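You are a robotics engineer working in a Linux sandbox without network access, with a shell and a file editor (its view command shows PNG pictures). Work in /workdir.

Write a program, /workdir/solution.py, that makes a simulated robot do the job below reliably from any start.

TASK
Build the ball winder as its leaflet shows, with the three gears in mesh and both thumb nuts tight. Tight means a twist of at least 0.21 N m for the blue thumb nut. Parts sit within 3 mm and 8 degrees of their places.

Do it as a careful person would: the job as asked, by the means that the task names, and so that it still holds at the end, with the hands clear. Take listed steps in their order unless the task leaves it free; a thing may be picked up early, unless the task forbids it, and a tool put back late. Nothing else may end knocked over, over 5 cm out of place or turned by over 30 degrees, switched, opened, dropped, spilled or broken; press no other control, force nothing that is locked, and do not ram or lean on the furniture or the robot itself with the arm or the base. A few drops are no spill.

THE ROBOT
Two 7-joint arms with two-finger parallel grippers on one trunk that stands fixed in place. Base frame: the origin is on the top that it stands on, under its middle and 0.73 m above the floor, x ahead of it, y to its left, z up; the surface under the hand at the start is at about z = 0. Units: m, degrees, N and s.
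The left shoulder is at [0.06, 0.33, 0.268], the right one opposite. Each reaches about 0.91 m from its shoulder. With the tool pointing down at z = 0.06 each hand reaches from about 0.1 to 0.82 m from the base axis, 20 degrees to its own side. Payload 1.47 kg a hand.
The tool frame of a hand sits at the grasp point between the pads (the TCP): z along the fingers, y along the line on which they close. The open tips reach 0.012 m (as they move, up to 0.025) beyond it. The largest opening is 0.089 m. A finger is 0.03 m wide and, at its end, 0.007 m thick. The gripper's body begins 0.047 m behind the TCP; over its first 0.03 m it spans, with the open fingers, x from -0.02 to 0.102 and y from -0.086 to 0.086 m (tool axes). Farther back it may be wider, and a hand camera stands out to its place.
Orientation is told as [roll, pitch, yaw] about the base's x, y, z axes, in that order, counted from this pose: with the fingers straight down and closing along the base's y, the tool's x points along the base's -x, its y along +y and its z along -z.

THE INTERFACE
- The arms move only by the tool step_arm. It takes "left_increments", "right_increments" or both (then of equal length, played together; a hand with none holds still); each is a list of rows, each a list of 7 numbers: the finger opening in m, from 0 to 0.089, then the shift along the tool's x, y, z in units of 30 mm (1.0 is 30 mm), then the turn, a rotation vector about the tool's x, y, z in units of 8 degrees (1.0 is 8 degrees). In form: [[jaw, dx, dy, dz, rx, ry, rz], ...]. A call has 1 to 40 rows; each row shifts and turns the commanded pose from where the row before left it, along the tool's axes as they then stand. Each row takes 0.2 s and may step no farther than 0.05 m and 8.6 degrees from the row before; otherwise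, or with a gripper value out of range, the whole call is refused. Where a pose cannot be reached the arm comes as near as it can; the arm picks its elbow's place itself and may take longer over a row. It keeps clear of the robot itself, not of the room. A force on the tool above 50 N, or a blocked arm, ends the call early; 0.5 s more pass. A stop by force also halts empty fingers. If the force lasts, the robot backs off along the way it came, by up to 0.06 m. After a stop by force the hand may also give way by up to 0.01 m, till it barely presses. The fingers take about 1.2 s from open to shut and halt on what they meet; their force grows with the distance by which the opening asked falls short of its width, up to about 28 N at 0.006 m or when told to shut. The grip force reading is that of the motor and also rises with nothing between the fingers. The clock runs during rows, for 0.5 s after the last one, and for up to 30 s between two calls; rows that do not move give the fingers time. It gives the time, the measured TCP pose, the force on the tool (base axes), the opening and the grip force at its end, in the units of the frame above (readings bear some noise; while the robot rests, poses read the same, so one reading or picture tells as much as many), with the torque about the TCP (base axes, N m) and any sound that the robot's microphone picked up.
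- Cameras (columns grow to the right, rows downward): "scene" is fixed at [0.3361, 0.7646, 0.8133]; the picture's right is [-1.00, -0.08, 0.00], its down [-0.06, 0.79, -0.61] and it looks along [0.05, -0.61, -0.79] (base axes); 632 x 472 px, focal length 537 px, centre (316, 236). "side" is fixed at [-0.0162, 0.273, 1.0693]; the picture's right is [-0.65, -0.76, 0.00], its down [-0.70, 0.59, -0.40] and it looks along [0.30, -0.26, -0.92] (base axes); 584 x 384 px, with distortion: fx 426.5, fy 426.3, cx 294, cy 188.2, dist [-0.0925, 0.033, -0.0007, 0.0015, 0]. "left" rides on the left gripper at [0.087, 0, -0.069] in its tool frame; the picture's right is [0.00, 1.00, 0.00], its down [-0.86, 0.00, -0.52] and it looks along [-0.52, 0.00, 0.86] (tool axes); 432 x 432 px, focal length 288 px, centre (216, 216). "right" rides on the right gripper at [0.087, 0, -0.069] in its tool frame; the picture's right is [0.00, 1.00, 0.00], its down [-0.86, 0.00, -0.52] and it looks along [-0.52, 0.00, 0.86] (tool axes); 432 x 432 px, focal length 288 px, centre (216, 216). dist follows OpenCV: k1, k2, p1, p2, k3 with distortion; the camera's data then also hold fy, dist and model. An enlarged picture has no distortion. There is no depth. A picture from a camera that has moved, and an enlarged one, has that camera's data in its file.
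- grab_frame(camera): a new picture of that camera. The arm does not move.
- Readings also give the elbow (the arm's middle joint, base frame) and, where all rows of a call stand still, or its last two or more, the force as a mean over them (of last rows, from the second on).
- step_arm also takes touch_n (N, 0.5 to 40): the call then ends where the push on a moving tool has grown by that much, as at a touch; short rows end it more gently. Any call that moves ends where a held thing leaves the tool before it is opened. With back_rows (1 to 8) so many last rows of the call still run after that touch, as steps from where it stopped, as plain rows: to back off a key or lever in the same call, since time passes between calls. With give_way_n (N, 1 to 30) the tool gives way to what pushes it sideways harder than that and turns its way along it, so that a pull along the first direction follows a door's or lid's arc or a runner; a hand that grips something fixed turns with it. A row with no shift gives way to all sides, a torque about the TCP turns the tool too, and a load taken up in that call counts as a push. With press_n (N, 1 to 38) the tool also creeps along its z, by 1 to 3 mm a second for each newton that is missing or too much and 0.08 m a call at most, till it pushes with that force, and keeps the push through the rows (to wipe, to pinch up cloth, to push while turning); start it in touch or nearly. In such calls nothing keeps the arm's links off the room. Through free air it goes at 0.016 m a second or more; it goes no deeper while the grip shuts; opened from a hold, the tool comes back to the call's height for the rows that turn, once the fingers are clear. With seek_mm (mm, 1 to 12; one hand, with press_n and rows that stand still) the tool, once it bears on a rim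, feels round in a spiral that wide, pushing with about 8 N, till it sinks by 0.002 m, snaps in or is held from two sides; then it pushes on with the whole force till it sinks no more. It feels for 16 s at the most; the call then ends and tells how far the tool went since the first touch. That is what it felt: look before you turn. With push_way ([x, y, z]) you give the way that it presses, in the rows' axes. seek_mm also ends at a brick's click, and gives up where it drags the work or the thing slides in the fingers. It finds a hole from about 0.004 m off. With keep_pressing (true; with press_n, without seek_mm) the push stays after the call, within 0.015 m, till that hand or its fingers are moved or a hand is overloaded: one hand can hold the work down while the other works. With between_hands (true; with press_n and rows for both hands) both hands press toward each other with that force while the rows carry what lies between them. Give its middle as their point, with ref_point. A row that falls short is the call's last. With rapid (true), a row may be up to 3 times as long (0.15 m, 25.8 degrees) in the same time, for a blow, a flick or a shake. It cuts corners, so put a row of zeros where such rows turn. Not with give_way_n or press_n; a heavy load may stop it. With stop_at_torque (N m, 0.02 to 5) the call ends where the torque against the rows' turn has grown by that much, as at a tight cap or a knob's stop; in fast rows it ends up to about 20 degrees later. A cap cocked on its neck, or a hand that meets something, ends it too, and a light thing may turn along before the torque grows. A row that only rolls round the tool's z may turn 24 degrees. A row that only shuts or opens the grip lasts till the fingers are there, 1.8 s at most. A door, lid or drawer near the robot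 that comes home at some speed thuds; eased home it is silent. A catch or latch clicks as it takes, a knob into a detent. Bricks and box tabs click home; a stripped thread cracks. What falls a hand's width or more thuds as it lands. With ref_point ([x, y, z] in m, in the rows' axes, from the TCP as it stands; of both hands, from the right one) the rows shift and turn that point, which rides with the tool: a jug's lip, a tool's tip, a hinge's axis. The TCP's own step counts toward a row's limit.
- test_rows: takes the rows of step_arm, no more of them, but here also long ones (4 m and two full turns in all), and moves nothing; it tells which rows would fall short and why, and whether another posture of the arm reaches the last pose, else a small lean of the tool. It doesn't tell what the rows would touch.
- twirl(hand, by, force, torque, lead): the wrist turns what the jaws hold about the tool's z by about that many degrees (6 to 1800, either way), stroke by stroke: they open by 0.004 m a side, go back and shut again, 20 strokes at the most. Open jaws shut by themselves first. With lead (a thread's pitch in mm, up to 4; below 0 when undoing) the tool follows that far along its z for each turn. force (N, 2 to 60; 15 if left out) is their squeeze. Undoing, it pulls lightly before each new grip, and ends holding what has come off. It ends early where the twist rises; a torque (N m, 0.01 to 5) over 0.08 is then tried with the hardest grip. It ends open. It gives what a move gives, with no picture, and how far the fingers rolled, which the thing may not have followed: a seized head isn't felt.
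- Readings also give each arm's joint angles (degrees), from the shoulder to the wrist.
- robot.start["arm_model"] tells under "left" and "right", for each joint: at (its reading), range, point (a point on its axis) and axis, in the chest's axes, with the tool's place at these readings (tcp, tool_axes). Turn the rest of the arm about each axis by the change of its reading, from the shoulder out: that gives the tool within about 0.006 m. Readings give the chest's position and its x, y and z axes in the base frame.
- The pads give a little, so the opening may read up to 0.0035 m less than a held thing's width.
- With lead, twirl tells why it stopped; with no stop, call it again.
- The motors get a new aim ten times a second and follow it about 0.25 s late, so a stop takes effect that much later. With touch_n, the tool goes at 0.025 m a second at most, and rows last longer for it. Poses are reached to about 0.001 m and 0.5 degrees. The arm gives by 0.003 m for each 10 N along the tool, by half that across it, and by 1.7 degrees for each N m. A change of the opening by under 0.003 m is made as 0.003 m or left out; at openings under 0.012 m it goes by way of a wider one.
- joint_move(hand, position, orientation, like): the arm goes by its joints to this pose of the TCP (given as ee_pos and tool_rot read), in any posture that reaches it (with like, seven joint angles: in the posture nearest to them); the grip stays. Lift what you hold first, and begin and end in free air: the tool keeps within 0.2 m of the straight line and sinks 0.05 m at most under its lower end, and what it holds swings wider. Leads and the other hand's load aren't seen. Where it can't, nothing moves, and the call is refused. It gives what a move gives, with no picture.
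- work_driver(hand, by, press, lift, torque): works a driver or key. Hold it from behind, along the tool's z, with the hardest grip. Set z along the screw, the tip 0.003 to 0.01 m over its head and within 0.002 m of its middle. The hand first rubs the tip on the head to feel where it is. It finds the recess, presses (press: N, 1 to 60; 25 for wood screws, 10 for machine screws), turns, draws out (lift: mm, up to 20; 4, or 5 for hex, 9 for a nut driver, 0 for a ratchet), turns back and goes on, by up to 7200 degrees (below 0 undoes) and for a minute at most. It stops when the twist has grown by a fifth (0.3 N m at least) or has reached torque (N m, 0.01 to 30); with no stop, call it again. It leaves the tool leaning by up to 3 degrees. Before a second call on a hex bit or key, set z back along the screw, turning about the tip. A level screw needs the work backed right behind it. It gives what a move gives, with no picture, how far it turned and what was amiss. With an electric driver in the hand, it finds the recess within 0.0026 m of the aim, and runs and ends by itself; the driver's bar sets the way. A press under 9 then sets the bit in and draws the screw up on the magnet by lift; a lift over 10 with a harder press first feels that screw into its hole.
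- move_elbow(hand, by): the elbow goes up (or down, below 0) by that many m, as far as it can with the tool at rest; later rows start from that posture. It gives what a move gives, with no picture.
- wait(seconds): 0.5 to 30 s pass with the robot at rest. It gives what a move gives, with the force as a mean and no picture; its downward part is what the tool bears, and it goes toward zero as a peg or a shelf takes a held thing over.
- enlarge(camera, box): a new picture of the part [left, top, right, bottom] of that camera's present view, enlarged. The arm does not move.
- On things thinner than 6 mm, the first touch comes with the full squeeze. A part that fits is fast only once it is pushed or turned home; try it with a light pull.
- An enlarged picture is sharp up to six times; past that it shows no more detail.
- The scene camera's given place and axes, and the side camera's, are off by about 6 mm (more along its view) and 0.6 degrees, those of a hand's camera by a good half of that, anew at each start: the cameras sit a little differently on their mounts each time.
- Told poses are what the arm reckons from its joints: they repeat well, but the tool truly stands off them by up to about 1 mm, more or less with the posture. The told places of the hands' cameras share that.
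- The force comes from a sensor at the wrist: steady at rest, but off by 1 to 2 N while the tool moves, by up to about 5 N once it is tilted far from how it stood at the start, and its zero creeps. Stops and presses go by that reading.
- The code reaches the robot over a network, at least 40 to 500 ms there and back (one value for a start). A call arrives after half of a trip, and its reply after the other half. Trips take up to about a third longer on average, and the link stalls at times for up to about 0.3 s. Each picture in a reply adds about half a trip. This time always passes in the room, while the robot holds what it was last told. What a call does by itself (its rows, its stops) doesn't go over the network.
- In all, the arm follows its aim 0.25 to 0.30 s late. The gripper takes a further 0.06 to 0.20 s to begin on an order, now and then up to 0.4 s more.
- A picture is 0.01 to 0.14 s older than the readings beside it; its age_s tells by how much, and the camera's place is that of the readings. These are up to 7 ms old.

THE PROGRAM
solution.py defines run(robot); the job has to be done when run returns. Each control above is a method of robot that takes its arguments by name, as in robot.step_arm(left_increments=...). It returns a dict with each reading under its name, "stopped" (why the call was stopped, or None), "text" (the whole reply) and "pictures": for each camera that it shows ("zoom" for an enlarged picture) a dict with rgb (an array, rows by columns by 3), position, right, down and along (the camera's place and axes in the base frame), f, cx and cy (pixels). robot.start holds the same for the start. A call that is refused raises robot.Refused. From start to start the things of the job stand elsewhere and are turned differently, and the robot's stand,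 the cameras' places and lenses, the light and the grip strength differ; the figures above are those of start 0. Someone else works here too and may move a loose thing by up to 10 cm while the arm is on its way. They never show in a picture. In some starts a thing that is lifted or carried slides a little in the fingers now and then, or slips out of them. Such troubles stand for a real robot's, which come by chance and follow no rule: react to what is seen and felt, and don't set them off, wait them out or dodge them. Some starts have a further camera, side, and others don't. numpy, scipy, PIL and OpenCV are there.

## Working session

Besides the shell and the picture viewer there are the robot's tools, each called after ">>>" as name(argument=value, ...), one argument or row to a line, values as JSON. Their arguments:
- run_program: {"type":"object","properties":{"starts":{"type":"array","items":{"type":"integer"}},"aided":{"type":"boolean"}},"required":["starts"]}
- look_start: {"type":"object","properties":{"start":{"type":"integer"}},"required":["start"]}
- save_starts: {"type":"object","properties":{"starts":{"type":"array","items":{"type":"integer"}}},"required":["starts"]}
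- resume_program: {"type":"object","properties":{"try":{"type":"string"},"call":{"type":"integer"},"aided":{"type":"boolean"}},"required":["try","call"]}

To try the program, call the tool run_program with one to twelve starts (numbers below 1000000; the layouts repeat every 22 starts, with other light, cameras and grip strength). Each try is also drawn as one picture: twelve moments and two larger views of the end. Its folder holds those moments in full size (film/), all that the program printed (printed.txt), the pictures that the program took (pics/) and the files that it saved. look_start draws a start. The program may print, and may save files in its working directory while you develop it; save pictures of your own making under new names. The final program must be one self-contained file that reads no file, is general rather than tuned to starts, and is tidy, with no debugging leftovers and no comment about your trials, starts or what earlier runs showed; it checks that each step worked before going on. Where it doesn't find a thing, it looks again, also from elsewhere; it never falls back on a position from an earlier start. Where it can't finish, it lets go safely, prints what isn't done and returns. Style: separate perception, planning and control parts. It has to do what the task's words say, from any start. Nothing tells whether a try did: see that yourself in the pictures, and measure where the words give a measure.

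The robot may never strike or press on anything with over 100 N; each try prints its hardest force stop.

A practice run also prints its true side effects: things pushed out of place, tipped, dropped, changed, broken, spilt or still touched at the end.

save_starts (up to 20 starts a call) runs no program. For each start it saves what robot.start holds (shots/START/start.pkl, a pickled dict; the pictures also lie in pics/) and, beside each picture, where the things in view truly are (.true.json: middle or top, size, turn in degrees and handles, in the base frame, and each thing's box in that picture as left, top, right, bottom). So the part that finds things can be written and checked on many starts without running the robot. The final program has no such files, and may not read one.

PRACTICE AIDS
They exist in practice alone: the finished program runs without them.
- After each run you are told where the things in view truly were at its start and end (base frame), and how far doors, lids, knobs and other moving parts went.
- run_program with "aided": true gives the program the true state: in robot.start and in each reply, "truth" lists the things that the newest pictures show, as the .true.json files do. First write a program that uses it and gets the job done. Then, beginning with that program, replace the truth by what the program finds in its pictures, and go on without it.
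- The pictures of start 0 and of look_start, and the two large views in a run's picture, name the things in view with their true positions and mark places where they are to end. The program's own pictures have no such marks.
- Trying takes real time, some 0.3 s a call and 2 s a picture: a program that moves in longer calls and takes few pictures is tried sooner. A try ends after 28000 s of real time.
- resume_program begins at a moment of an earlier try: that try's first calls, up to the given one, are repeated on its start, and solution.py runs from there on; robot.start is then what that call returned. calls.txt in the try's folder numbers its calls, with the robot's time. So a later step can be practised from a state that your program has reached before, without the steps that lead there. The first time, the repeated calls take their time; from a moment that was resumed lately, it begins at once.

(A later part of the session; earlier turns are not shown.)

```bash
cd /workdir/dev; cat src/56_grips.py src/58_seats.py
```

```text
SAFE_LEVEL = 0.16       # the hands and their loads travel above this
JAW_PLAY = 10 * MM      # how much wider than a part the fingers stand as they come and go
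MOST_LEAN = 66.0        # how far the fingers may lean from straight down at a part
LEAST_GAP = 0.9 * MM    # between a hand and anything that it passes
EASY, NEVER = 5.0, float("inf")     # costs of a hand's pose


def jaw_cloud(opening):
    return hand_cloud(int(round(opening / MM)))


@functools.cache
def part_points(kind):
    return surface_points(kind.shape.solids, 5 * MM)


def loaded_cloud(kind, in_hand, width):
    return Cloud(np.vstack([jaw_cloud(width).fine, apply(in_hand, part_points(kind))]))


def centred(in_hand):
    """A part's pose in the tool's frame, with its axis put midway between the pads."""
    axis = in_hand[:3, 2]
    return make_pose(in_hand[:3, 3] * [1, 0, 1], swing(axis, axis * [1, 0, 1]) @ in_hand[:3, :3])


@dataclass
class Grip:
    """A way to hold a part: the tool's pose in the part's frame, and the turns about z that suit it."""
    tool: np.ndarray
    width: float
    azimuths: list
    cost: float

    def at(self, azimuth):
        return make_pose(matrix=turn(EZ, azimuth)) @ self.tool


def pad_contact(in_part, hold):
    """How many mm of the part's axis, within a hold, lie between the pads."""
    axis = apply(inverse(in_part), np.outer(np.arange(hold.bottom, hold.top, 0.5), EZ) * MM)
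    depth = tip_reach(hold.width * MM) - axis[:, 2]
    return 0.5 * np.sum((np.abs(axis[:, 0]) < 14 * MM) & (depth > 0) & (depth < 39 * MM))


def tool_poses_on(hold, pitch, inset):
    """Tool poses, in the part's frame, that lay the pads across a hold at this pitch to its axis.

    With no inset the axis runs through the pads' middle line.  Otherwise it passes that far inside
    their leading corner, for a low part, or (below zero) their other corner, for one that lies.
    """
    if abs(pitch) > 90:
        upended = turned(np.eye(4), turn(EY, 180), (hold.bottom + hold.top) / 2 * MM * EZ)
        return [upended @ tool for tool in tool_poses_on(hold, wrap(pitch + 180), inset)]
    matrix = tool_down(0, pitch)
    leading = np.array([np.sign(-matrix[2, 0]) * 16 * MM, 0, tip_reach((hold.width - 3) * MM)])
    corner = leading * [np.sign(inset), 1, 1]
    crossing = corner - abs(inset or 8) * MM * np.sign(corner)
    overhang = 20 if abs(pitch) > 70 or inset < 0 else 0
    return [make_pose([-matrix[0] @ crossing, 0, lowest * MM - matrix[2] @ leading], matrix)
            for lowest in np.arange(hold.bottom + 1.5 - overhang, hold.top - 4, 2 if inset < 0 else 4)]


@functools.cache
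def grips_for(kind, pitch, lying):
    """The best few grips on a kind of part with the fingers at this pitch to its axis."""
    sole = slab((-500, 500), (-500, 500), (-100, kind.body.low[2] / MM))
    insets = [0] + [7, 5, 3.5] * (20 < abs(pitch) < 160) + [-6, -4.5, -3.5] * (lying and 20 < abs(pitch) < 160)
    grips = []
    for hold, inset in itertools.product(kind.holds, insets):
        own = Obstacles(kind.blocks + [sole] * (inset < 0 and abs(pitch) < MOST_LEAN))
        width, found = hold.width * MM, []
        for tool in tool_poses_on(hold, pitch, inset):
            length = pad_contact(tool, hold)
            cost = min(abs(pitch) / 40, 2) ** 1.5 + 3 * max(0, 1 - length / 18) ** 2 + abs(inset and 2 / inset)
            grip = Grip(tool, width, [], cost + hold.cost)
            if length >= min(6, 0.6 * (hold.top - hold.bottom)):
                for azimuth in hold.azimuths if kind.period else hold.azimuths[:1]:
                    if min(own.clearance(jaw_cloud(width + play), grip.at(azimuth), 3 * MM)
                           for play in (4 * MM, JAW_PLAY)) > LEAST_GAP:
                        grip.azimuths += [azimuth] if kind.period else hold.azimuths
            found += [grip] * bool(grip.azimuths)
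        grips += sorted(found, key=lambda g: g.cost)[:2 if inset else 3]
    return grips


def grips_between(kind, tilt, new_tilt, steepest=180):
    """The grips that can take a part from one tilt to another, the firmest and most upright first."""
    pitches = [pitch for pitch in range(-165, 181, 15) if abs(pitch) <= steepest
               and max(abs(abs(pitch) - tilt), abs(abs(pitch) - new_tilt)) < MOST_LEAN]
    lying = max(tilt, new_tilt) > 60
    return sorted((grip for pitch in pitches for grip in grips_for(kind, pitch, lying)), key=lambda g: g.cost)


def between(poses, step=10 * MM):
    """The poses along straight lines through some poses of one orientation."""
    line = [poses[0]]
    for a, b in zip(poses, poses[1:]):
        count = int(distance(a[:3, 3], b[:3, 3]) / step) + 1
        line += [shifted(a, (b - a)[:3, 3] * k / count) for k in range(1, count + 1)]
    return line


def aloft(space, tool, cloud):
    """The pose above this one from which a hand can travel."""
    tool = shifted(tool, max(0, SAFE_LEVEL - apply(tool, cloud.coarse)[:, 2].min()) * EZ)
    for _ in range(8):
        if space.obstacles.clearance(cloud, tool) >= 18 * MM:
            break
        tool = shifted(tool, 15 * MM * EZ)
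    return tool


@dataclass
class Visit:
    """How a hand comes down to where it grips or lets go, and how it leaves."""
    posture: np.ndarray     # at the start of the way in
    high: np.ndarray
    near: np.ndarray
    contact: np.ndarray
    lift: np.ndarray
    part_pose: np.ndarray


class Site:
    """Where a part is taken up or set down; it may have any of several poses there.

    With the part the hand comes or goes along the lift, and without it along its fingers.
    """

    def __init__(self, space, kind, poses, lift, taking):
        self.space, self.kind, self.poses, self.lift, self.taking = space, kind, poses, lift, taking
        self._costs = {}

    @staticmethod
    def _key(tool, width):
        return width, *np.round(tool[:3, :3].ravel() * 7), *np.round(tool[:3, 3] / MM)

    def _cost(self, tool, width):
        key = self._key(tool, width)
        if key not in self._costs:
            self._costs[key] = self._rate(tool, width)
        return self._costs[key]

    def _rate(self, tool, width):
        """What it costs in comfort of the arm, room round the hand, lean, and the camera's view."""
        lean, obstacles = angle_between(tool[:3, 2], -EZ), self.space.obstacles
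        if lean > MOST_LEAN or self.space.bars(tool) or any(
                obstacles.clearance(jaw_cloud(opening), tool, 2 * MM) < LEAST_GAP
                for opening in (width - MM, width + JAW_PLAY)):
            return NEVER
        gap = obstacles.clearance(jaw_cloud(width + JAW_PLAY), shifted(tool, 9 * MM * EZ), 10 * MM)
        sight = apply(tool, np.linspace(CAMERA_IN_TOOL[:3, 3], 0, 8))
        blind = obstacles.distances(np.vstack([sight[:-2], sight + self.lift])).min() < 4 * MM
        glance = max(0, angle_between(tool[:3, :3] @ CAMERA_IN_TOOL[:3, 2], -EZ) - 35) * (not self.taking)
        return (min(self.space.postures(tool, step=5)[1], default=NEVER) + 3 * (1 - gap / (10 * MM)) ** 2
                + (lean / 50) ** 2 + (2 if self.taking else 5) * blind + min(glance / 20, 1.6) ** 2)

    def ranked(self, in_part, width):
        costs = [self._cost(pose @ in_part, width) for pose in self.poses]
        return [(costs[i], self.poses[i]) for i in np.argsort(costs) if costs[i] < NEVER]

    def estimate(self, in_part, width):
        return min((cost for cost, _ in self.ranked(in_part, width)), default=NEVER)

    def visit(self, in_part, width):
        """The easiest clear way in and out, or None."""
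        for _, pose in self.ranked(in_part, width)[:6]:
            if visit := self._visit(pose, in_part, width):
                return visit
            self._costs[self._key(pose @ in_part, width)] = NEVER
        return None

    def _visit(self, pose, in_part, width):
        space, contact = self.space, pose @ in_part
        empty, loaded = jaw_cloud(width + JAW_PLAY), loaded_cloud(self.kind, inverse(in_part), width)
        withdrawn, lifted = withdrawal(self.kind, pose, contact, width), shifted(contact, self.lift)
        empty_way = [contact, withdrawn, aloft(space, withdrawn, empty)]
        loaded_way = [contact, lifted, aloft(space, lifted, loaded)]
        own = Obstacles([block.at(pose) for block in self.kind.blocks])
        checks = [(space.obstacles, empty, empty_way), (space.obstacles, jaw_cloud(width), loaded_way[:2]),
                  (space.obstacles, loaded, loaded_way[1:]), (own, empty, empty_way[0 if self.taking else 1:])]
        if any(things.clearance(cloud, between(way), 2 * MM) < 0.9 * LEAST_GAP for things, cloud, way in checks):
            return None
        for joints in space.postures(contact)[0][:40:4]:
            bare = space.follow(joints, between(empty_way, 40 * MM)[1:])
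            laden = bare is not None and space.follow(joints, between(loaded_way, 40 * MM)[1:], loaded)
            if bare is not None and laden is not None:
                path, (_, near, high) = (bare, empty_way) if self.taking else (laden, loaded_way)
                return Visit(path[-1], high, near, contact, self.lift, pose)
        return None


def pick_site(space, part):
    """The site of a part as it rests: it is lifted off the ground, or drawn along its axis off a pin."""
    things = space.obstacles
    sunk = -things.distances(part.outline, slice(len(GROUND_BLOCKS))).min()
    pose, lift = shifted(part.pose, np.clip(sunk, 0, 3 * MM) * EZ), 30 * MM * EZ
    if part.tilt < 35 and things.distances(apply(pose, np.outer([3, 8, 13], EZ) * MM)).min() < -MM:
        lifts = [height * MM * pose[:3, 2] for height in range(30, 80, 10)]
        points = apply(pose, part_points(part.kind))
        lift = next((way for way in lifts if things.distances(points + way).min() > 6 * MM), lifts[-1])
    return Site(space, part.kind, [pose], lift, True)


def withdrawal(kind, pose, contact, width):
    """The tool drawn back along its fingers till their tips are clear of a part."""
    points = apply(inverse(contact) @ pose, part_points(kind))
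    ahead = points[np.abs(points[:, 0]) < 22 * MM, 2].min()
    return contact @ make_pose(-np.clip(tip_reach(width) + 10 * MM - ahead, 20 * MM, 75 * MM) * EZ)


@dataclass
class Seat:
    """Where a part goes: poses that are all as good, and how far above them it meets its pin or hole."""
    poses: list
    entry: float
    axis: np.ndarray

    @property
    def tilt(self):
        return angle_between(self.poses[0][:3, 2], EZ)

    def site(self, space, kind):
        return Site(space, kind, self.poses, self.axis * (self.entry + 12 * MM), False)


def resting_seat(kind, spot, tilt, toward=0.0):
    """A seat on bare ground, with the part's axis tilted this much toward a heading."""
    poses = []
    for spin in range(0, 360, 90 if tilt and kind.period and not kind.teeth else 15):
        matrix = turn(EZ, toward) @ turn(EY, tilt) @ turn(EZ, spin)
        offset = np.append((matrix @ kind.shape.middle)[:2], (kind.shape.corners @ matrix[2]).min())
        poses.append(make_pose(spot - offset, matrix))
    return Seat(poses, 15 * MM, EZ)


def resting_seats(kind, spots, tilt):
    return [resting_seat(kind, spot, tilt, toward)
            for spot in spots for toward in (range(0, 360, 45) if tilt else [0])]


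def seat_as_held(kind, spot, in_hand, width):
    """A seat on bare ground for a part in whatever way it hangs from upright fingers."""
    poses, points = [], loaded_cloud(kind, in_hand, width).fine
    for yaw in range(0, 360, 30):
        tool = tool_down(yaw)
        poses.append(make_pose(spot + (2 * MM - (points @ tool[2]).min()) * EZ, tool) @ centred(in_hand))
    return Seat(poses, 15 * MM, EZ)


def free_spots(bench, part, count=3):
    """Places on the mat with room to set a part down and take it up again, the best first."""
    grid = np.array(list(itertools.product(np.arange(-0.1, 0.15, 0.02), np.arange(-0.36, 0.37, 0.02), [0])))
    spots = apply(bench.base, grid) * [1, 1, 0] + MAT_LEVEL * EZ
    things = Obstacles(bench.blocks(part)[len(GROUND_BLOCKS):])
    room = np.min([things.distances(spots + height * EZ).min(1) for height in (0.01, 0.05, 0.1)], axis=0)
    merit = (np.minimum(room, 0.05 + part.kind.shape.reach) - 0.08 * np.abs(spots[:, 0] - 0.36)
             - 0.04 * np.linalg.norm(spots - part.middle, axis=1))
    merit[room < part.kind.shape.reach + 8 * MM] = -NEVER
    chosen = []
    while len(chosen) < count and merit.max() > -NEVER:
        chosen.append(spots[merit.argmax()])
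        merit[np.linalg.norm(spots - chosen[-1], axis=1) < 0.09] = -NEVER
    return chosen


@dataclass
class Transfer:
    """A part, the hand and grip that take it, and the seat that they take it to."""
    part: Part
    hand: str
    in_part: np.ndarray
    width: float
    pick: Visit
    seat: Seat
    cost: float


class Errand:
    """Plans the moves of one part from where it lies, given each hand's space.

    Ways to take the part up that cost more than the limit are left out.
    """

    def __init__(self, spaces, part):
        self.spaces, self.part, self.limit = spaces, part, NEVER
        self.picks = {hand: pick_site(space, part) for hand, space in spaces.items()}

    def to(self, seat, steepest=180):
        """The best transfer straight to a seat, or None."""
        kind, best = self.part.kind, None
        places = {hand: seat.site(space, kind) for hand, space in self.spaces.items()}
        for grip in grips_between(kind, self.part.tilt, seat.tilt, steepest):
            if best and best.cost < grip.cost + 3:
                break
            options = []
            for (hand, pick), azimuth in itertools.product(self.picks.items(), grip.azimuths):
                cost = pick.estimate(grip.at(azimuth), grip.width)
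                if cost < self.limit:
                    cost += grip.cost + places[hand].estimate(grip.at(azimuth), grip.width)
                    options.append((cost, hand, azimuth))
            for cost, hand, azimuth in sorted(options)[:5]:
                if cost >= (best.cost if best else NEVER):
                    break
                visit = self.picks[hand].visit(grip.at(azimuth), grip.width)
                if visit and places[hand].visit(grip.at(azimuth), grip.width):
                    best = Transfer(self.part, hand, grip.at(azimuth), grip.width, visit, seat, cost)
        return best

    def to_stand(self, spots):
        """A transfer that stands the part upright at one of the spots, or None."""
        seats = resting_seats(self.part.kind, spots, 0) if self.part.kind.stands else []
        return next(filter(None, map(self.to, seats)), None)

    def by_way_of(self, spots, seat, steepest):
        """The first transfer of a way to a seat that leads over one of the spots, or None."""
        kind, transfer = self.part.kind, self.to_stand(spots)
        tilts = sorted(kind.lies, key=lambda tilt: abs(tilt - self.part.tilt))
        for rest in (rest for tilt in tilts for rest in resting_seats(kind, spots, tilt)) if not transfer else ():
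            transfer = self.to(rest)
            if transfer:
                onward = Errand(self.spaces, Part(kind, rest.poses[0]))
                if onward.to(seat, steepest) or onward.to_stand(spots):
                    return transfer
                transfer = None
        return transfer


def camera_over(target, reach, yaw, tilt):
    """The tool's pose with its camera this far from a target, tilted this much from straight down."""
    matrix = tool_down(yaw, 31.2 - tilt)
    camera = make_pose(matrix=matrix) @ CAMERA_IN_TOOL
    return make_pose(target - reach * camera[:3, 2] - camera[:3, 3], matrix)


def viewpoints(space, joints, cloud, target, size, seen_from=()):
    """Postures at travelling height that show a target well from a new side, the best first."""
    options = []
    for tilt, yaw in itertools.product((15, 32, 48), range(-180, 180, 30)):
        tools = (camera_over(target, reach, yaw, tilt) for reach in np.arange(0.18, 0.5, 0.015))
        tool = next((t for t in tools if apply(t, cloud.coarse)[:, 2].min() > SAFE_LEVEL), None)
        if tool is not None and space.obstacles.clearance(cloud, tool) > 15 * MM:
            postures, costs = space.postures(tool, joints, step=5)
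            if len(postures):
                eye = (tool @ CAMERA_IN_TOOL)[:3, 3]
                hidden = max(0, -space.sight_gap(postures[0], eye, target, size)) / (3 * MM)
                alike = sum(max(0, 55 - angle_between(eye - target, other - target)) / 10 for other in seen_from)
                options.append((costs[0] + abs(tilt - 36) / 20 + hidden + alike, postures[0]))
    return [posture for _, posture in sorted(options, key=lambda option: option[0])]


def on_base(x, y, z, spin=0.0):
    return make_pose(np.array([x, y, z]) * MM, turn(EZ, spin))


def look_alikes(kind, pose):
    """The pose with every turn about its axis that looks the same."""
    return [spun(pose, a) for a in np.arange(0, 359, kind.period or 15)]


def nearest(poses, pose):
    return min(poses, key=lambda other: np.linalg.norm(other - pose))


def meshing(kind, pose, partner):
    """The pose turned as little as it takes for this gear's gap to face the partner's tooth."""
    toward = heading(pose[:3, 3] - partner.pose[:3, 3])
    phase = (toward - heading(partner.pose[:3, 0])) * partner.kind.teeth / 360
    wanted = toward + 180 - (0.5 - phase) * 360 / kind.teeth
    return spun(pose, wrap(wanted - heading(pose[:3, 0]), 360 / kind.teeth))


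@dataclass
class Step:
    """One part of the leaflet: where it sits on the base or, if it has one, on its host."""
    title: str
    kind: Kind
    pose: np.ndarray
    entry: float            # mm above its seat at which it meets its pin or hole
    host: Kind = None
    partner: Kind = None    # the gear that it meshes with
    fall: float = 0.0       # mm above its seat at which it is let go, where the fingers have no room
    home: float = 1.5       # mm above its seat to which a push must at least bring it
    twist: float = 12.0     # how far it may be turned from the way that it was to go on

    def mate(self, bench):
        """The fitted part whose turn matters to this one, if there is one."""
        return next(iter(bench.of_kind(self.host or self.partner, "fitted")), None)

    def seat(self, bench):
        pose = (self.mate(bench).pose if self.host else bench.base) @ self.pose
        if self.partner:
            pose = meshing(self.kind, pose, self.mate(bench))
        if self.kind is HEAD:
            pose = min((spun(pose, a) for a in SQUARE), key=lambda p: p[:3, 0] @ bench.base[:3, 1])
        pose = pose @ make_pose(self.fall * MM * EZ)
        return Seat(look_alikes(self.kind, pose), (self.entry - self.fall) * MM, pose[:3, 2])

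    def seated(self, home, seen):
        """The home pose turned as the part was seen to be, or None if the part does not sit there."""
        off = inverse(home) @ seen
        spin = wrap(heading(off[:3, 0]), self.kind.period) if self.kind.period else 0.0
        if np.linalg.norm(off[:3, 3]) > 2.5 * MM or angle_between(off[:3, 2], EZ) > 4 or abs(spin) > self.twist:
            return None
        return spun(home, spin)


STEPS = [
    Step("bush on the spool axle", BUSH, on_base(*SPOOL_AXLE[:2], 0), SPOOL_AXLE[2]),
    Step("bush on the idler axle", BUSH, on_base(*IDLER_AXLE[:2], 0), IDLER_AXLE[2]),
    Step("bush on the crank axle", BUSH, on_base(*CRANK_AXLE[:2], 0), CRANK_AXLE[2]),
    Step("crank gear", CRANK_GEAR, on_base(*CRANK_AXLE[:2], 4, -90), 42.4, twist=2.5),
    Step("idler gear", IDLER, on_base(*IDLER_AXLE[:2], 4), 42.4, partner=CRANK_GEAR),
    Step("spool gear", SPOOL_GEAR, on_base(*SPOOL_AXLE[:2], 4), 26, partner=IDLER),
    Step("washer on the idler axle", WASHER, on_base(*IDLER_AXLE[:2], 30), 16.4, fall=2, home=3),
    Step("washer on the crank axle", WASHER, on_base(*CRANK_AXLE[:2], 30), 16.4, fall=2, home=3),
    Step("thumb nut on the idler axle", NUT, on_base(*IDLER_AXLE[:2], 33), 13.4, home=8.5),
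    Step("thumb nut on the crank axle", NUT, on_base(*CRANK_AXLE[:2], 33), 13.4, home=8.5),
    Step("crank grip", CRANK_GRIP, PIN_ON_CRANK, 40, host=CRANK_GEAR),
    Step("spool head", HEAD, on_base(0, 0, 16.2), 11.5, host=SPOOL_GEAR),
    Step("spool disc", DISC, PIN_ON_HEAD, 57.7, host=HEAD),
    Step("winding spool", SPOOL, PIN_ON_HEAD @ on_base(0, 0, 19.6), 38.1, host=HEAD),
    Step("inner tension post", POST, on_base(*POST_HOLES[1], -15), 15),
    Step("outer tension post", POST, on_base(*POST_HOLES[0], -15), 15),
    Step("yarn guide", GUIDE, on_base(*GUIDE_HOLE, -15, 90), 15),
]
```

```bash
cd /workdir/dev; cat src/70_hand.py src/72_look.py
```

```text
# =============================================================================
# CONTROL
# =============================================================================

OPEN, SHUT = 0.089, 0.0
ROW_SECONDS = 0.2
FIXTURES = [(Shape([lathe((0, 66), (14, 66), count=16), lathe((0, 52), (270, 52), count=16)], spacing=0.05),
             make_pose([0.06, side * 0.33, 0])) for side in (1, -1)]
FIXTURES.append((Shape([box(*CENTRE_POLE)], spacing=0.2), np.eye(4)))


class Trouble(Exception):
    """A step did not go as planned."""


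class Impasse(Exception):
    """The job cannot go on."""


class Refusal(Trouble):
    """The robot would not carry out a call."""


class Dropped(Trouble):
    """A part left the fingers."""


@dataclass
class Load:
    """A part between the fingers, with its pose in the tool's frame."""
    part: Part
    in_hand: np.ndarray
    width: float


class Rig:
    """The robot with its latest readings, and the bench that it works at."""

    def __init__(self, robot):
        self.robot, self.readings = robot, dict(robot.start)
        self.bench = Bench()
        trace('start', {}, robot.start); CALLS[0] = 0  #DBG
        self.hands = {name: Hand(self, name) for name in HANDS}

    def call(self, control, **arguments):
        try:
            reply = getattr(self.robot, control)(**arguments)
        except self.robot.Refused as refusal:
            trace('refused', arguments, dict(text=str(refusal))); CALLS[0] -= 1; note('REFUSED', control, refusal)  #DBG
            raise Refusal(f"{control} refused: {refusal}") from refusal
        if "left_ee_pos" in reply:
            self.readings = reply
        trace(control, arguments, reply)  #DBG
        return reply


class Hand:
    """One arm with its gripper and camera."""

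    def __init__(self, rig, name):
        self.rig, self.name, self.bench = rig, name, rig.bench
        start = rig.robot.start
        self.arm = Arm(start["arm_model"][name], np.array(start["chest position"]))
        self.side = np.sign(self.arm.shoulder[1])
        self.optics = Optics()
        self.jaw, self.load = OPEN, None
        self.barred = []                            # tool poses at which something went wrong
        self.aim, self.steady = self.tool, True     # the commanded pose, and whether the arm has come to rest

    def reading(self, key):
        return np.array(self.rig.readings[f"{self.name}_{key}"], float)

    @property
    def other(self):
        return next(hand for hand in self.rig.hands.values() if hand is not self)

    @property
    def tool(self):
        matrix = Rotation.from_euler("xyz", self.reading("tool_rot"), degrees=True).as_matrix()
        return make_pose(self.reading("ee_pos"), matrix @ TOOL_DOWN)

    @property
    def joints(self):
        return self.reading("joint angles")

    @property
    def opening(self):
        return float(self.reading("opening"))

    @property
    def force(self):
        return self.reading("contact_force")

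    @property
    def held(self):
        """The pose of the part between the fingers."""
        return self.tool @ self.load.in_hand

    @property
    def cloud(self):
        load = self.load
        return loaded_cloud(load.part.kind, load.in_hand, load.width) if load else jaw_cloud(self.opening)

    def parking(self):
        """The posture in which this arm waits, out of the other's way."""
        tool = make_pose([0.3, 0.38 * self.side, 0.38], tool_down(0, 10))
        return self.airspace().postures(tool)[0][0]

    def space(self, *without, leeway=0.0):
        """Where this hand may work once the other arm is parked."""
        return Space(self.arm, self.bench.blocks(*without), self.other.arm, self.other.parking, self.barred, leeway)

    def visit(self, seat):
        """A way to bring the load to a seat, if need be with less room than was planned, or None."""
        load = self.load
        sites = (seat.site(self.space(leeway=leeway), load.part.kind) for leeway in (0, 1.5 * MM))
        return next(filter(None, (site.visit(inverse(centred(load.in_hand)), load.width) for site in sites)), None)

    def airspace(self):
        """Where this hand may travel: above all that could stand on the bench."""
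        level = SAFE_LEVEL - (25 if self.bench.parts else 8) * MM
        blanket = slab((-1000, 1000), (-1000, 1000), (-200, level / MM))
        return Space(self.arm, self.bench.blocks() + [blanket], self.other.arm, self.other.joints)

    @contextlib.contextmanager
    def venture(self, tool):
        """If the way to this pose leads into trouble, later plans shun it."""
        self.barred.append(tool)
        yield
        self.barred.pop()

    # ---- moves

    def move(self, control, aim, **arguments):
        """Call a control that moves this hand toward an aim.  Returns why it was stopped, if it was."""
        stopped = self.rig.call(control, **arguments)["stopped"]
        self.steady = False
        self.aim = self.tool if stopped or aim is None else aim
        if self.load and self.jaw == SHUT and self.opening < self.load.width - 6 * MM:
            part, self.load = self.load.part, None
            self.bench.lose(part, apply(self.tool, [0, 0, 0.02]))
            raise Dropped(f"the {part.kind.name} slipped from the fingers")
        return stopped

    def step(self, poses, **options):
        """One row of step_arm to each of the poses."""
        rows = []
        for before, after in zip([self.aim, *poses], poses):
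            change = inverse(before) @ after
            rows.append([float(v) for v in (self.jaw, *change[:3, 3] / 0.03, *np.degrees(rotvec(change[:3, :3])) / 8)])
        return self.move("step_arm", poses[-1], **{f"{self.name}_increments": rows}, **options)

    def line_to(self, goal, speed, turn_speed=30.0):
        """A pose for each row of a straight move, at these speeds per second."""
        shift, spin = (goal - self.aim)[:3, 3], rotvec(goal[:3, :3] @ self.aim[:3, :3].T)
        seconds = max(np.linalg.norm(shift) / speed, np.degrees(np.linalg.norm(spin)) / turn_speed)
        count = int(np.clip(np.ceil(seconds / ROW_SECONDS), 1, 40))
        return [make_pose(self.aim[:3, 3] + share * shift, rotation(share * spin) @ self.aim[:3, :3])
                for share in np.arange(1, count + 1) / count]

    def miss(self, goal):
        """How far the tool is from a pose, counting a turn by what it does 3 cm away."""
        change = inverse(self.tool) @ goal
        return float(np.linalg.norm(change[:3, 3]) + 0.03 * np.linalg.norm(rotvec(change[:3, :3])))

    def glide(self, goal, speed=0.1, within=1.8 * MM):
        """Go straight to a pose through free air."""
        for _ in range(2):
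            stopped = self.step(self.line_to(goal, speed))
            if stopped:
                raise Trouble(f"the {self.name} hand was stopped: {stopped}")
            if self.miss(goal) > within:
                self.come_to_rest()
            if self.miss(goal) <= within:
                return
            note('MISS', mm((self.tool - goal)[:3, 3]))  #DBG
            self.aim = self.tool
        if self.miss(goal) > within + 2 * MM:
            raise Trouble(f"the {self.name} hand falls short of its goal")

    def feel(self, direction, steps, touch):
        """Go along a direction, a row for each step, till the push grows by touch newtons."""
        start, direction = self.aim, unit(direction)
        stopped = self.step([shifted(start, way * direction) for way in np.cumsum(steps)], touch_n=touch)
        if stopped and "row's line" in stopped:
            self.aim = shifted(start, direction * ((self.tool - start)[:3, 3] @ direction))
        return stopped

    def press(self, direction, force, **options):
        """Push along a direction with so many newtons, and ease off again."""
        way = (self.aim[:3, :3].T @ direction).tolist()
        self.step([self.aim] * 5, press_n=force, push_way=way, **options)
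        note('   pressed', fmt(self.tool), self.force, self.rig.readings['stopped'])  #DBG
        self.hop(self.joints, self.tool)
        note('   eased', fmt(self.tool), self.force, self.rig.readings['stopped'])  #DBG

    def set_jaw(self, opening):
        self.jaw = min(opening, OPEN)
        self.step([self.aim])

    def hop(self, joints, tool=None):
        tool = self.arm.tools(joints)[0] if tool is None else tool
        angles = Rotation.from_matrix(tool[:3, :3] @ TOOL_DOWN).as_euler("xyz", degrees=True)
        return self.move("joint_move", tool, hand=self.name, position=tool[:3, 3].tolist(),
                         orientation=angles.tolist(), like=joints.tolist())

    def sweep(self, goal, most=60.0):
        """Go to a posture along a straight line of the joints, in hops of so many degrees at most."""
        start = self.joints
        count = int(np.abs(goal - start).max() / most) + 1
        for share in np.arange(1, count + 1) / count:
            try:
                stopped = self.hop(start + share * (goal - start))
            except Refusal:
                if most < 20:
                    raise
                return self.sweep(goal, most / 2)
            if stopped:
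                self.hop(start + (share - 1 / count) * (goal - start))
                raise Trouble(f"the {self.name} arm was stopped: {stopped}")
            if np.abs(self.joints - start - share * (goal - start)).max() > 10: note('POSTURE', np.round(start + share * (goal - start)), np.round(self.joints))  #DBG

    def rise(self):
        """Go straight up to travelling height."""
        high = aloft(self.space(), self.aim, self.cloud)
        if self.miss(high) > 5 * MM:
            self.glide(high, within=10 * MM)

    def travel(self, posture):
        if np.abs(posture - self.joints).max() > 1:
            path = self.airspace().route(self.joints, posture, self.cloud)
            if path is None:
                raise Trouble(f"no way for the {self.name} arm")
            for waypoint in path:
                self.sweep(waypoint)

    def park(self):
        if np.abs(self.parking - self.joints).max() > 8:
            self.travel(self.parking)

    # ---- pictures

    def screens(self):
        """The robot's own pieces that may stand before this hand's camera."""
        screens = [(finger_shape(int(self.opening / MM)), self.tool)] + FIXTURES
        for hand, links in ((self, BALL_LINKS < 5), (self.other, BALL_LINKS < 7)):
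            screens += [(ball_shape(int(radius / MM)), make_pose(centre))
                        for centre, radius in zip(hand.arm.balls(hand.joints)[0, links], BALL_RADII[links])]
        return screens

    def come_to_rest(self):
        if not self.steady:
            self.rig.call("wait", seconds=0.6)
            self.steady = True

    def picture(self):
        self.come_to_rest()
        reply = self.rig.call("grab_frame", camera=self.name)
        return View(reply["pictures"][self.name], self.optics, self.screens())

    def close_up(self, points, margin=8 * MM):
        """An enlarged picture that takes in these points and a margin round them."""
        self.come_to_rest()
        local = apply(inverse(self.tool @ CAMERA_IN_TOOL @ self.optics.mount_error), points)
        pixels = 216 + 288 * local[:, :2] / np.maximum(local[:, 2:], 0.01)
        low, high = np.clip(pixels.min(0), 0, 432), np.clip(pixels.max(0), 0, 432)
        side = int(max((high - low).max() + 2 * 288 * margin / max(local[:, 2].mean(), 0.01), 72))
        if side > 380:
            return self.picture()
        left, top = (int(v) for v in np.clip((low + high - side) / 2, 0, 432 - side))
        reply = self.rig.call("enlarge", camera=self.name, box=[left, top, left + side, top + side])
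        return View(reply["pictures"]["zoom"], self.optics, self.screens())


BASE_VIEWS = ((0.27, 0, 0), (0.26, -60, 35), (0.26, 60, 35), (0.27, 0, 50))     # reach, yaw, tilt
SURVEY_VIEWS = ([(-0.055, y, 0) for y in (0.09, 0.27, 0.44)]                    # x and y from the base, tilt
                + [(0.155, y, 18) for y in (0.44, 0.27, 0.09)])


def try_travel(hand, postures):
    """Go to the first of some postures that can be reached.  Returns whether one could."""
    for posture in postures:
        try:
            hand.travel(posture)
            return True
        except Trouble as trouble:
            note('try_travel', trouble)  #DBG
            if hand.load:
                raise
    return False


def look_from(hand, tool):
    space = hand.airspace()
    return (space.obstacles.clearance(hand.cloud, tool) > 2 * MM
            and try_travel(hand, space.postures(tool, hand.joints)[0][:20:8]))


def find_bearings(hand):
    """Find the base, and calibrate the hand's camera on it.  Returns the pictures taken."""
    optics = hand.optics
    for x, y in ((0.36, 0.1), (0.33, -0.05), (0.4, 0.3), (0.45, 0.0)):
        if not look_from(hand, camera_over([x, y * hand.side, 0], 0.45, 0, 0)):
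            continue
        views = [hand.picture()]
        optics.base = find_base(views[0])
        if optics.base is None:
            continue
        if hand.bench.base is None:
            hand.bench.base = optics.base
        features = apply(optics.base, np.array([(*POST_HOLES[0], 0), (*GUIDE_HOLE, 0), IDLER_AXLE, SPOOL_AXLE]) * MM)
        for reach, yaw, tilt in BASE_VIEWS:
            if look_from(hand, camera_over(apply(optics.base, [0.005, -0.01, 0.011]), reach, yaw * hand.side, tilt)):
                views += [hand.picture(), hand.close_up(features, 20 * MM)]
        if len(views) >= 7 and calibrate(optics, views):
            note('calibrated', hand.name, fmt(optics.base), fmt(optics.mount_error)); keep_optics(hand.rig)  #DBG
            return [view.renewed() for view in views if view.f == views[0].f]
    raise Trouble(f"the {hand.name} camera does not find the base")


def survey(hand, shift=(0.0, 0.0)):
    """Pictures of this hand's half of the bench."""
    views = []
    for x, y, tilt in SURVEY_VIEWS:
        target = hand.optics.base[:3, 3] * [1, 1, 0] + [x + shift[0], (y + shift[1]) * hand.side, 0]
        if look_from(hand, camera_over(target, 0.33, 0, tilt)):
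            views.append(hand.picture())
    return views


def look_around(hand, target, size, count, views=(), without=(), close=True):
    """Add pictures of a place from new sides."""
    views = list(views)
    for _ in range(count):
        postures = viewpoints(hand.space(*without), hand.joints, hand.cloud, target, size, [v.eye for v in views])
        if try_travel(hand, postures[:3]):
            views.append(hand.close_up(target[None], size + 8 * MM) if close else hand.picture())
    return views


def stood_flat(hand, kind, pose):
    """The pose made exactly upright on the ground, or None if it is far from that."""
    ground = ground_level(hand.bench.base, pose[:3, 3]) + hand.optics.base[2, 3] - BOARD_LEVEL
    levels = [ground + perch * MM for perch in (kind.perches if kind.stands else kind.perches[:1])]
    level = min(levels, key=lambda z: abs(z - pose[2, 3]))
    if angle_between(pose[:3, 2], EZ) > 6 or abs(level - pose[2, 3]) > 2.5 * MM:
        return None
    upright = turned(pose, swing(pose[:3, 2], EZ), apply(pose, kind.shape.middle))
    return shifted(upright, (level - upright[2, 3]) * EZ)


def remeasure(hand, part, views):
    """Fit a loose part anew, as the last of the views shows it.  Returns whether it is where it was thought."""
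    kind, screens = part.kind, hand.bench.screens(part)
    found, doubt = settle(kind, part.pose, views, screens, spread(3, 1.5, 3, 5)), spread(0.5, 0.5, 0.7, 1)
    uprights = [stood_flat(hand, kind, pose) for pose in (found.pose, part.pose)]
    for upright in [pose for pose in uprights if pose is not None][:1]:
        flat = settle(kind, upright, views, screens, spread(3, 0.4, 0.01, 5))
        if flat.support > found.support - 0.06:
            found, doubt = flat, spread(1, 0.1, 0.01, 2)
    last = settle(kind, found.pose, views[-1:], screens, doubt, 1)
    sure = found.support > 0.5 and last.support > 0.42 and min(found.score, last.score) > FAIR_SCORE
    note('remeasure', kind.name, len(views), 'score %.2f %.2f support %.2f %.2f' % (found.score, last.score, found.support, last.support), fmt(part.pose), '->', fmt(last.pose), 'OK' if sure else 'UNSURE')  #DBG
    show(views[-1], [(kind.shape, last.pose)], ('loose ' if sure else 'unsure ') + kind.name, screens)  #DBG
    if sure:
        part.pose = last.pose
    return sure


def study(hand, part, views=()):
    """Measure a loose part from several sides.  Returns whether it was seen."""
    kind, screens = part.kind, hand.bench.screens(part)
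    views = look_around(hand, part.middle, kind.shape.reach, 3 - len(views), views, [part])
    if len(views) < 2:
        return False
    found = settle_turned(kind, part.pose, views, screens, spread(4, 4, 8, 10), 3)
    for tilts in (kind.rests, range(10, 180, 20)):
        if found.score < 0.6 - 0.15 * (tilts != kind.rests) and max(v.likeness(kind.colour).mean() for v in views) > 0.02:
            other = locate(kind, part.middle, 12 * MM, views, screens, hand.bench.ground, tilts)
            found = max(found, other, key=lambda sighting: sighting.score)
    note('study', kind.name, len(views), 'score %.2f support %.2f' % (found.score, found.support), fmt(part.pose), '->', fmt(found.pose))  #DBG
    for i, v in enumerate(views): show(v, [(kind.shape, found.pose)], 'study%d %s' % (i, kind.name), screens)  #DBG
    if found.score < FAIR_SCORE or found.support < 0.45:
        return False
    part.pose, part.views = found.pose, views
    return True


def measure_load(hand):
    """Find how the part now sits in the fingers.  Returns whether the picture showed that."""
    load, kind = hand.load, hand.load.part.kind
    view = hand.close_up(apply(hand.held, kind.shape.corners), 10 * MM)
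    pose = fit_in_hand(kind, view, load.in_hand, tip_reach(load.width) - 8 * MM, hand.bench.screens())
    note('in hand', kind.name, 'NOT SEEN' if pose is None else 'support %.2f ' % edge_support(kind.shape, pose, [view], hand.bench.screens()) + fmt(inverse(load.in_hand) @ inverse(view.tool) @ pose))  #DBG
    show(view, [(kind.shape, hand.held if pose is None else pose)], 'held ' + kind.name, hand.bench.screens())  #DBG
    if pose is not None:
        load.in_hand = inverse(view.tool) @ pose
    return pose is not None


def sight_base(hand, place):
    """How the base, with all that is fitted, seems moved at a place, from where the hand now stands."""
    bench, view = hand.bench, hand.picture()
    screens = [(hand.load.part.kind.shape, hand.held)] + [part.piece for part in bench.in_state("loose")]
    fit = Fit(BASE_SHAPE, bench.base, [view], spread(1, 0.7, 0.01, 0.1), screens, frame=make_pose(place),
              riders=[part.piece for part in bench.in_state("fitted")], wobble=0)
    fit.refine(2, 1.5, 1, 0.7, 0.5)
    note('sight', 'support %.2f' % fit.support, mm(fit.values[:3]), 'sd', mm(fit.errors[:3]))  #DBG
    show(view, [(s, fit.motion @ p) for s, p in fit.pieces], 'sight', screens + fit.pieces)  #DBG
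    return fit.motion if fit.support > 0.3 else np.eye(4)


def sight_mate(hand, mate, motion):
    """Note how a fitted part has turned on its axle.  Returns how it seems moved, given how the base does."""
    view = hand.close_up(mate.outline)
    screens = hand.bench.screens(mate) + [(hand.load.part.kind.shape, hand.held)]
    fit = Fit(mate.kind.shape, motion @ mate.pose, [view], spread(0.6, 0.4, 0.7, 4), screens,
              frame=motion @ mate.pose, wobble=0)
    fit.search(spread(0.9, 0, 0, 7)).refine(1, 1, 0.7, 0.5)
    note('mate', mate.kind.name, 'support %.2f seen %.0f' % (fit.support, fit.seen / MM), fmt(inverse(motion @ mate.pose) @ fit.pose))  #DBG
    show(view, [(mate.kind.shape, fit.pose)], 'mate', screens)  #DBG
    if fit.support < 0.45 or fit.seen < 40 * MM:
        return motion
    mate.pose = spun(mate.pose, np.degrees(fit.values[5]))
    return fit.pose @ inverse(mate.pose)


def check_seated(hand, part, step):
    """Look at a part that has been set in, and note how it is turned.  Returns whether it sits right."""
    kind, screens = part.kind, hand.bench.screens(part)
    views = [hand.close_up(part.outline)]
    for _ in range(3):
        found = settle_turned(kind, part.pose, views, screens, spread(1, 1, 1.5, 5), 1.5)
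        note('seated', kind.name, len(views), 'score %.2f support %.2f' % (found.score, found.support), fmt(inverse(part.pose) @ found.pose))  #DBG
        show(views[-1], [(kind.shape, found.pose)], 'seated ' + kind.name, screens)  #DBG
        pose = step.seated(part.pose, found.pose)
        if found.support > 0.5 and found.score > 0.1 and pose is not None:
            part.pose = pose
            return True
        if len(views) < 3:
            views = look_around(hand, part.middle, kind.shape.reach, 1, views, [part])
    return False


def find_on_seat(hand, kind, seat):
    """A part that stands on its seat's pin or in its hole, at whatever height, or None."""
    screens = hand.bench.screens()
    views = look_around(hand, apply(seat.poses[0], kind.shape.middle), kind.shape.reach + seat.entry / 2, 2)
    guesses = [shifted(seat.poses[0], height * seat.axis) for height in np.arange(0, seat.entry + 3 * MM, 3 * MM)]
    found = max((settle_turned(kind, guess, views, screens, spread(1.5, 1.5, 4, 8), 2) for guess in guesses),
                key=lambda sighting: sighting.score)
    note('on seat', kind.name, 'score %.2f support %.2f' % (found.score, found.support), fmt(inverse(seat.poses[0]) @ found.pose))  #DBG
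    return Part(kind, found.pose, views=views) if found.score > FAIR_SCORE and found.support > 0.55 else None
```

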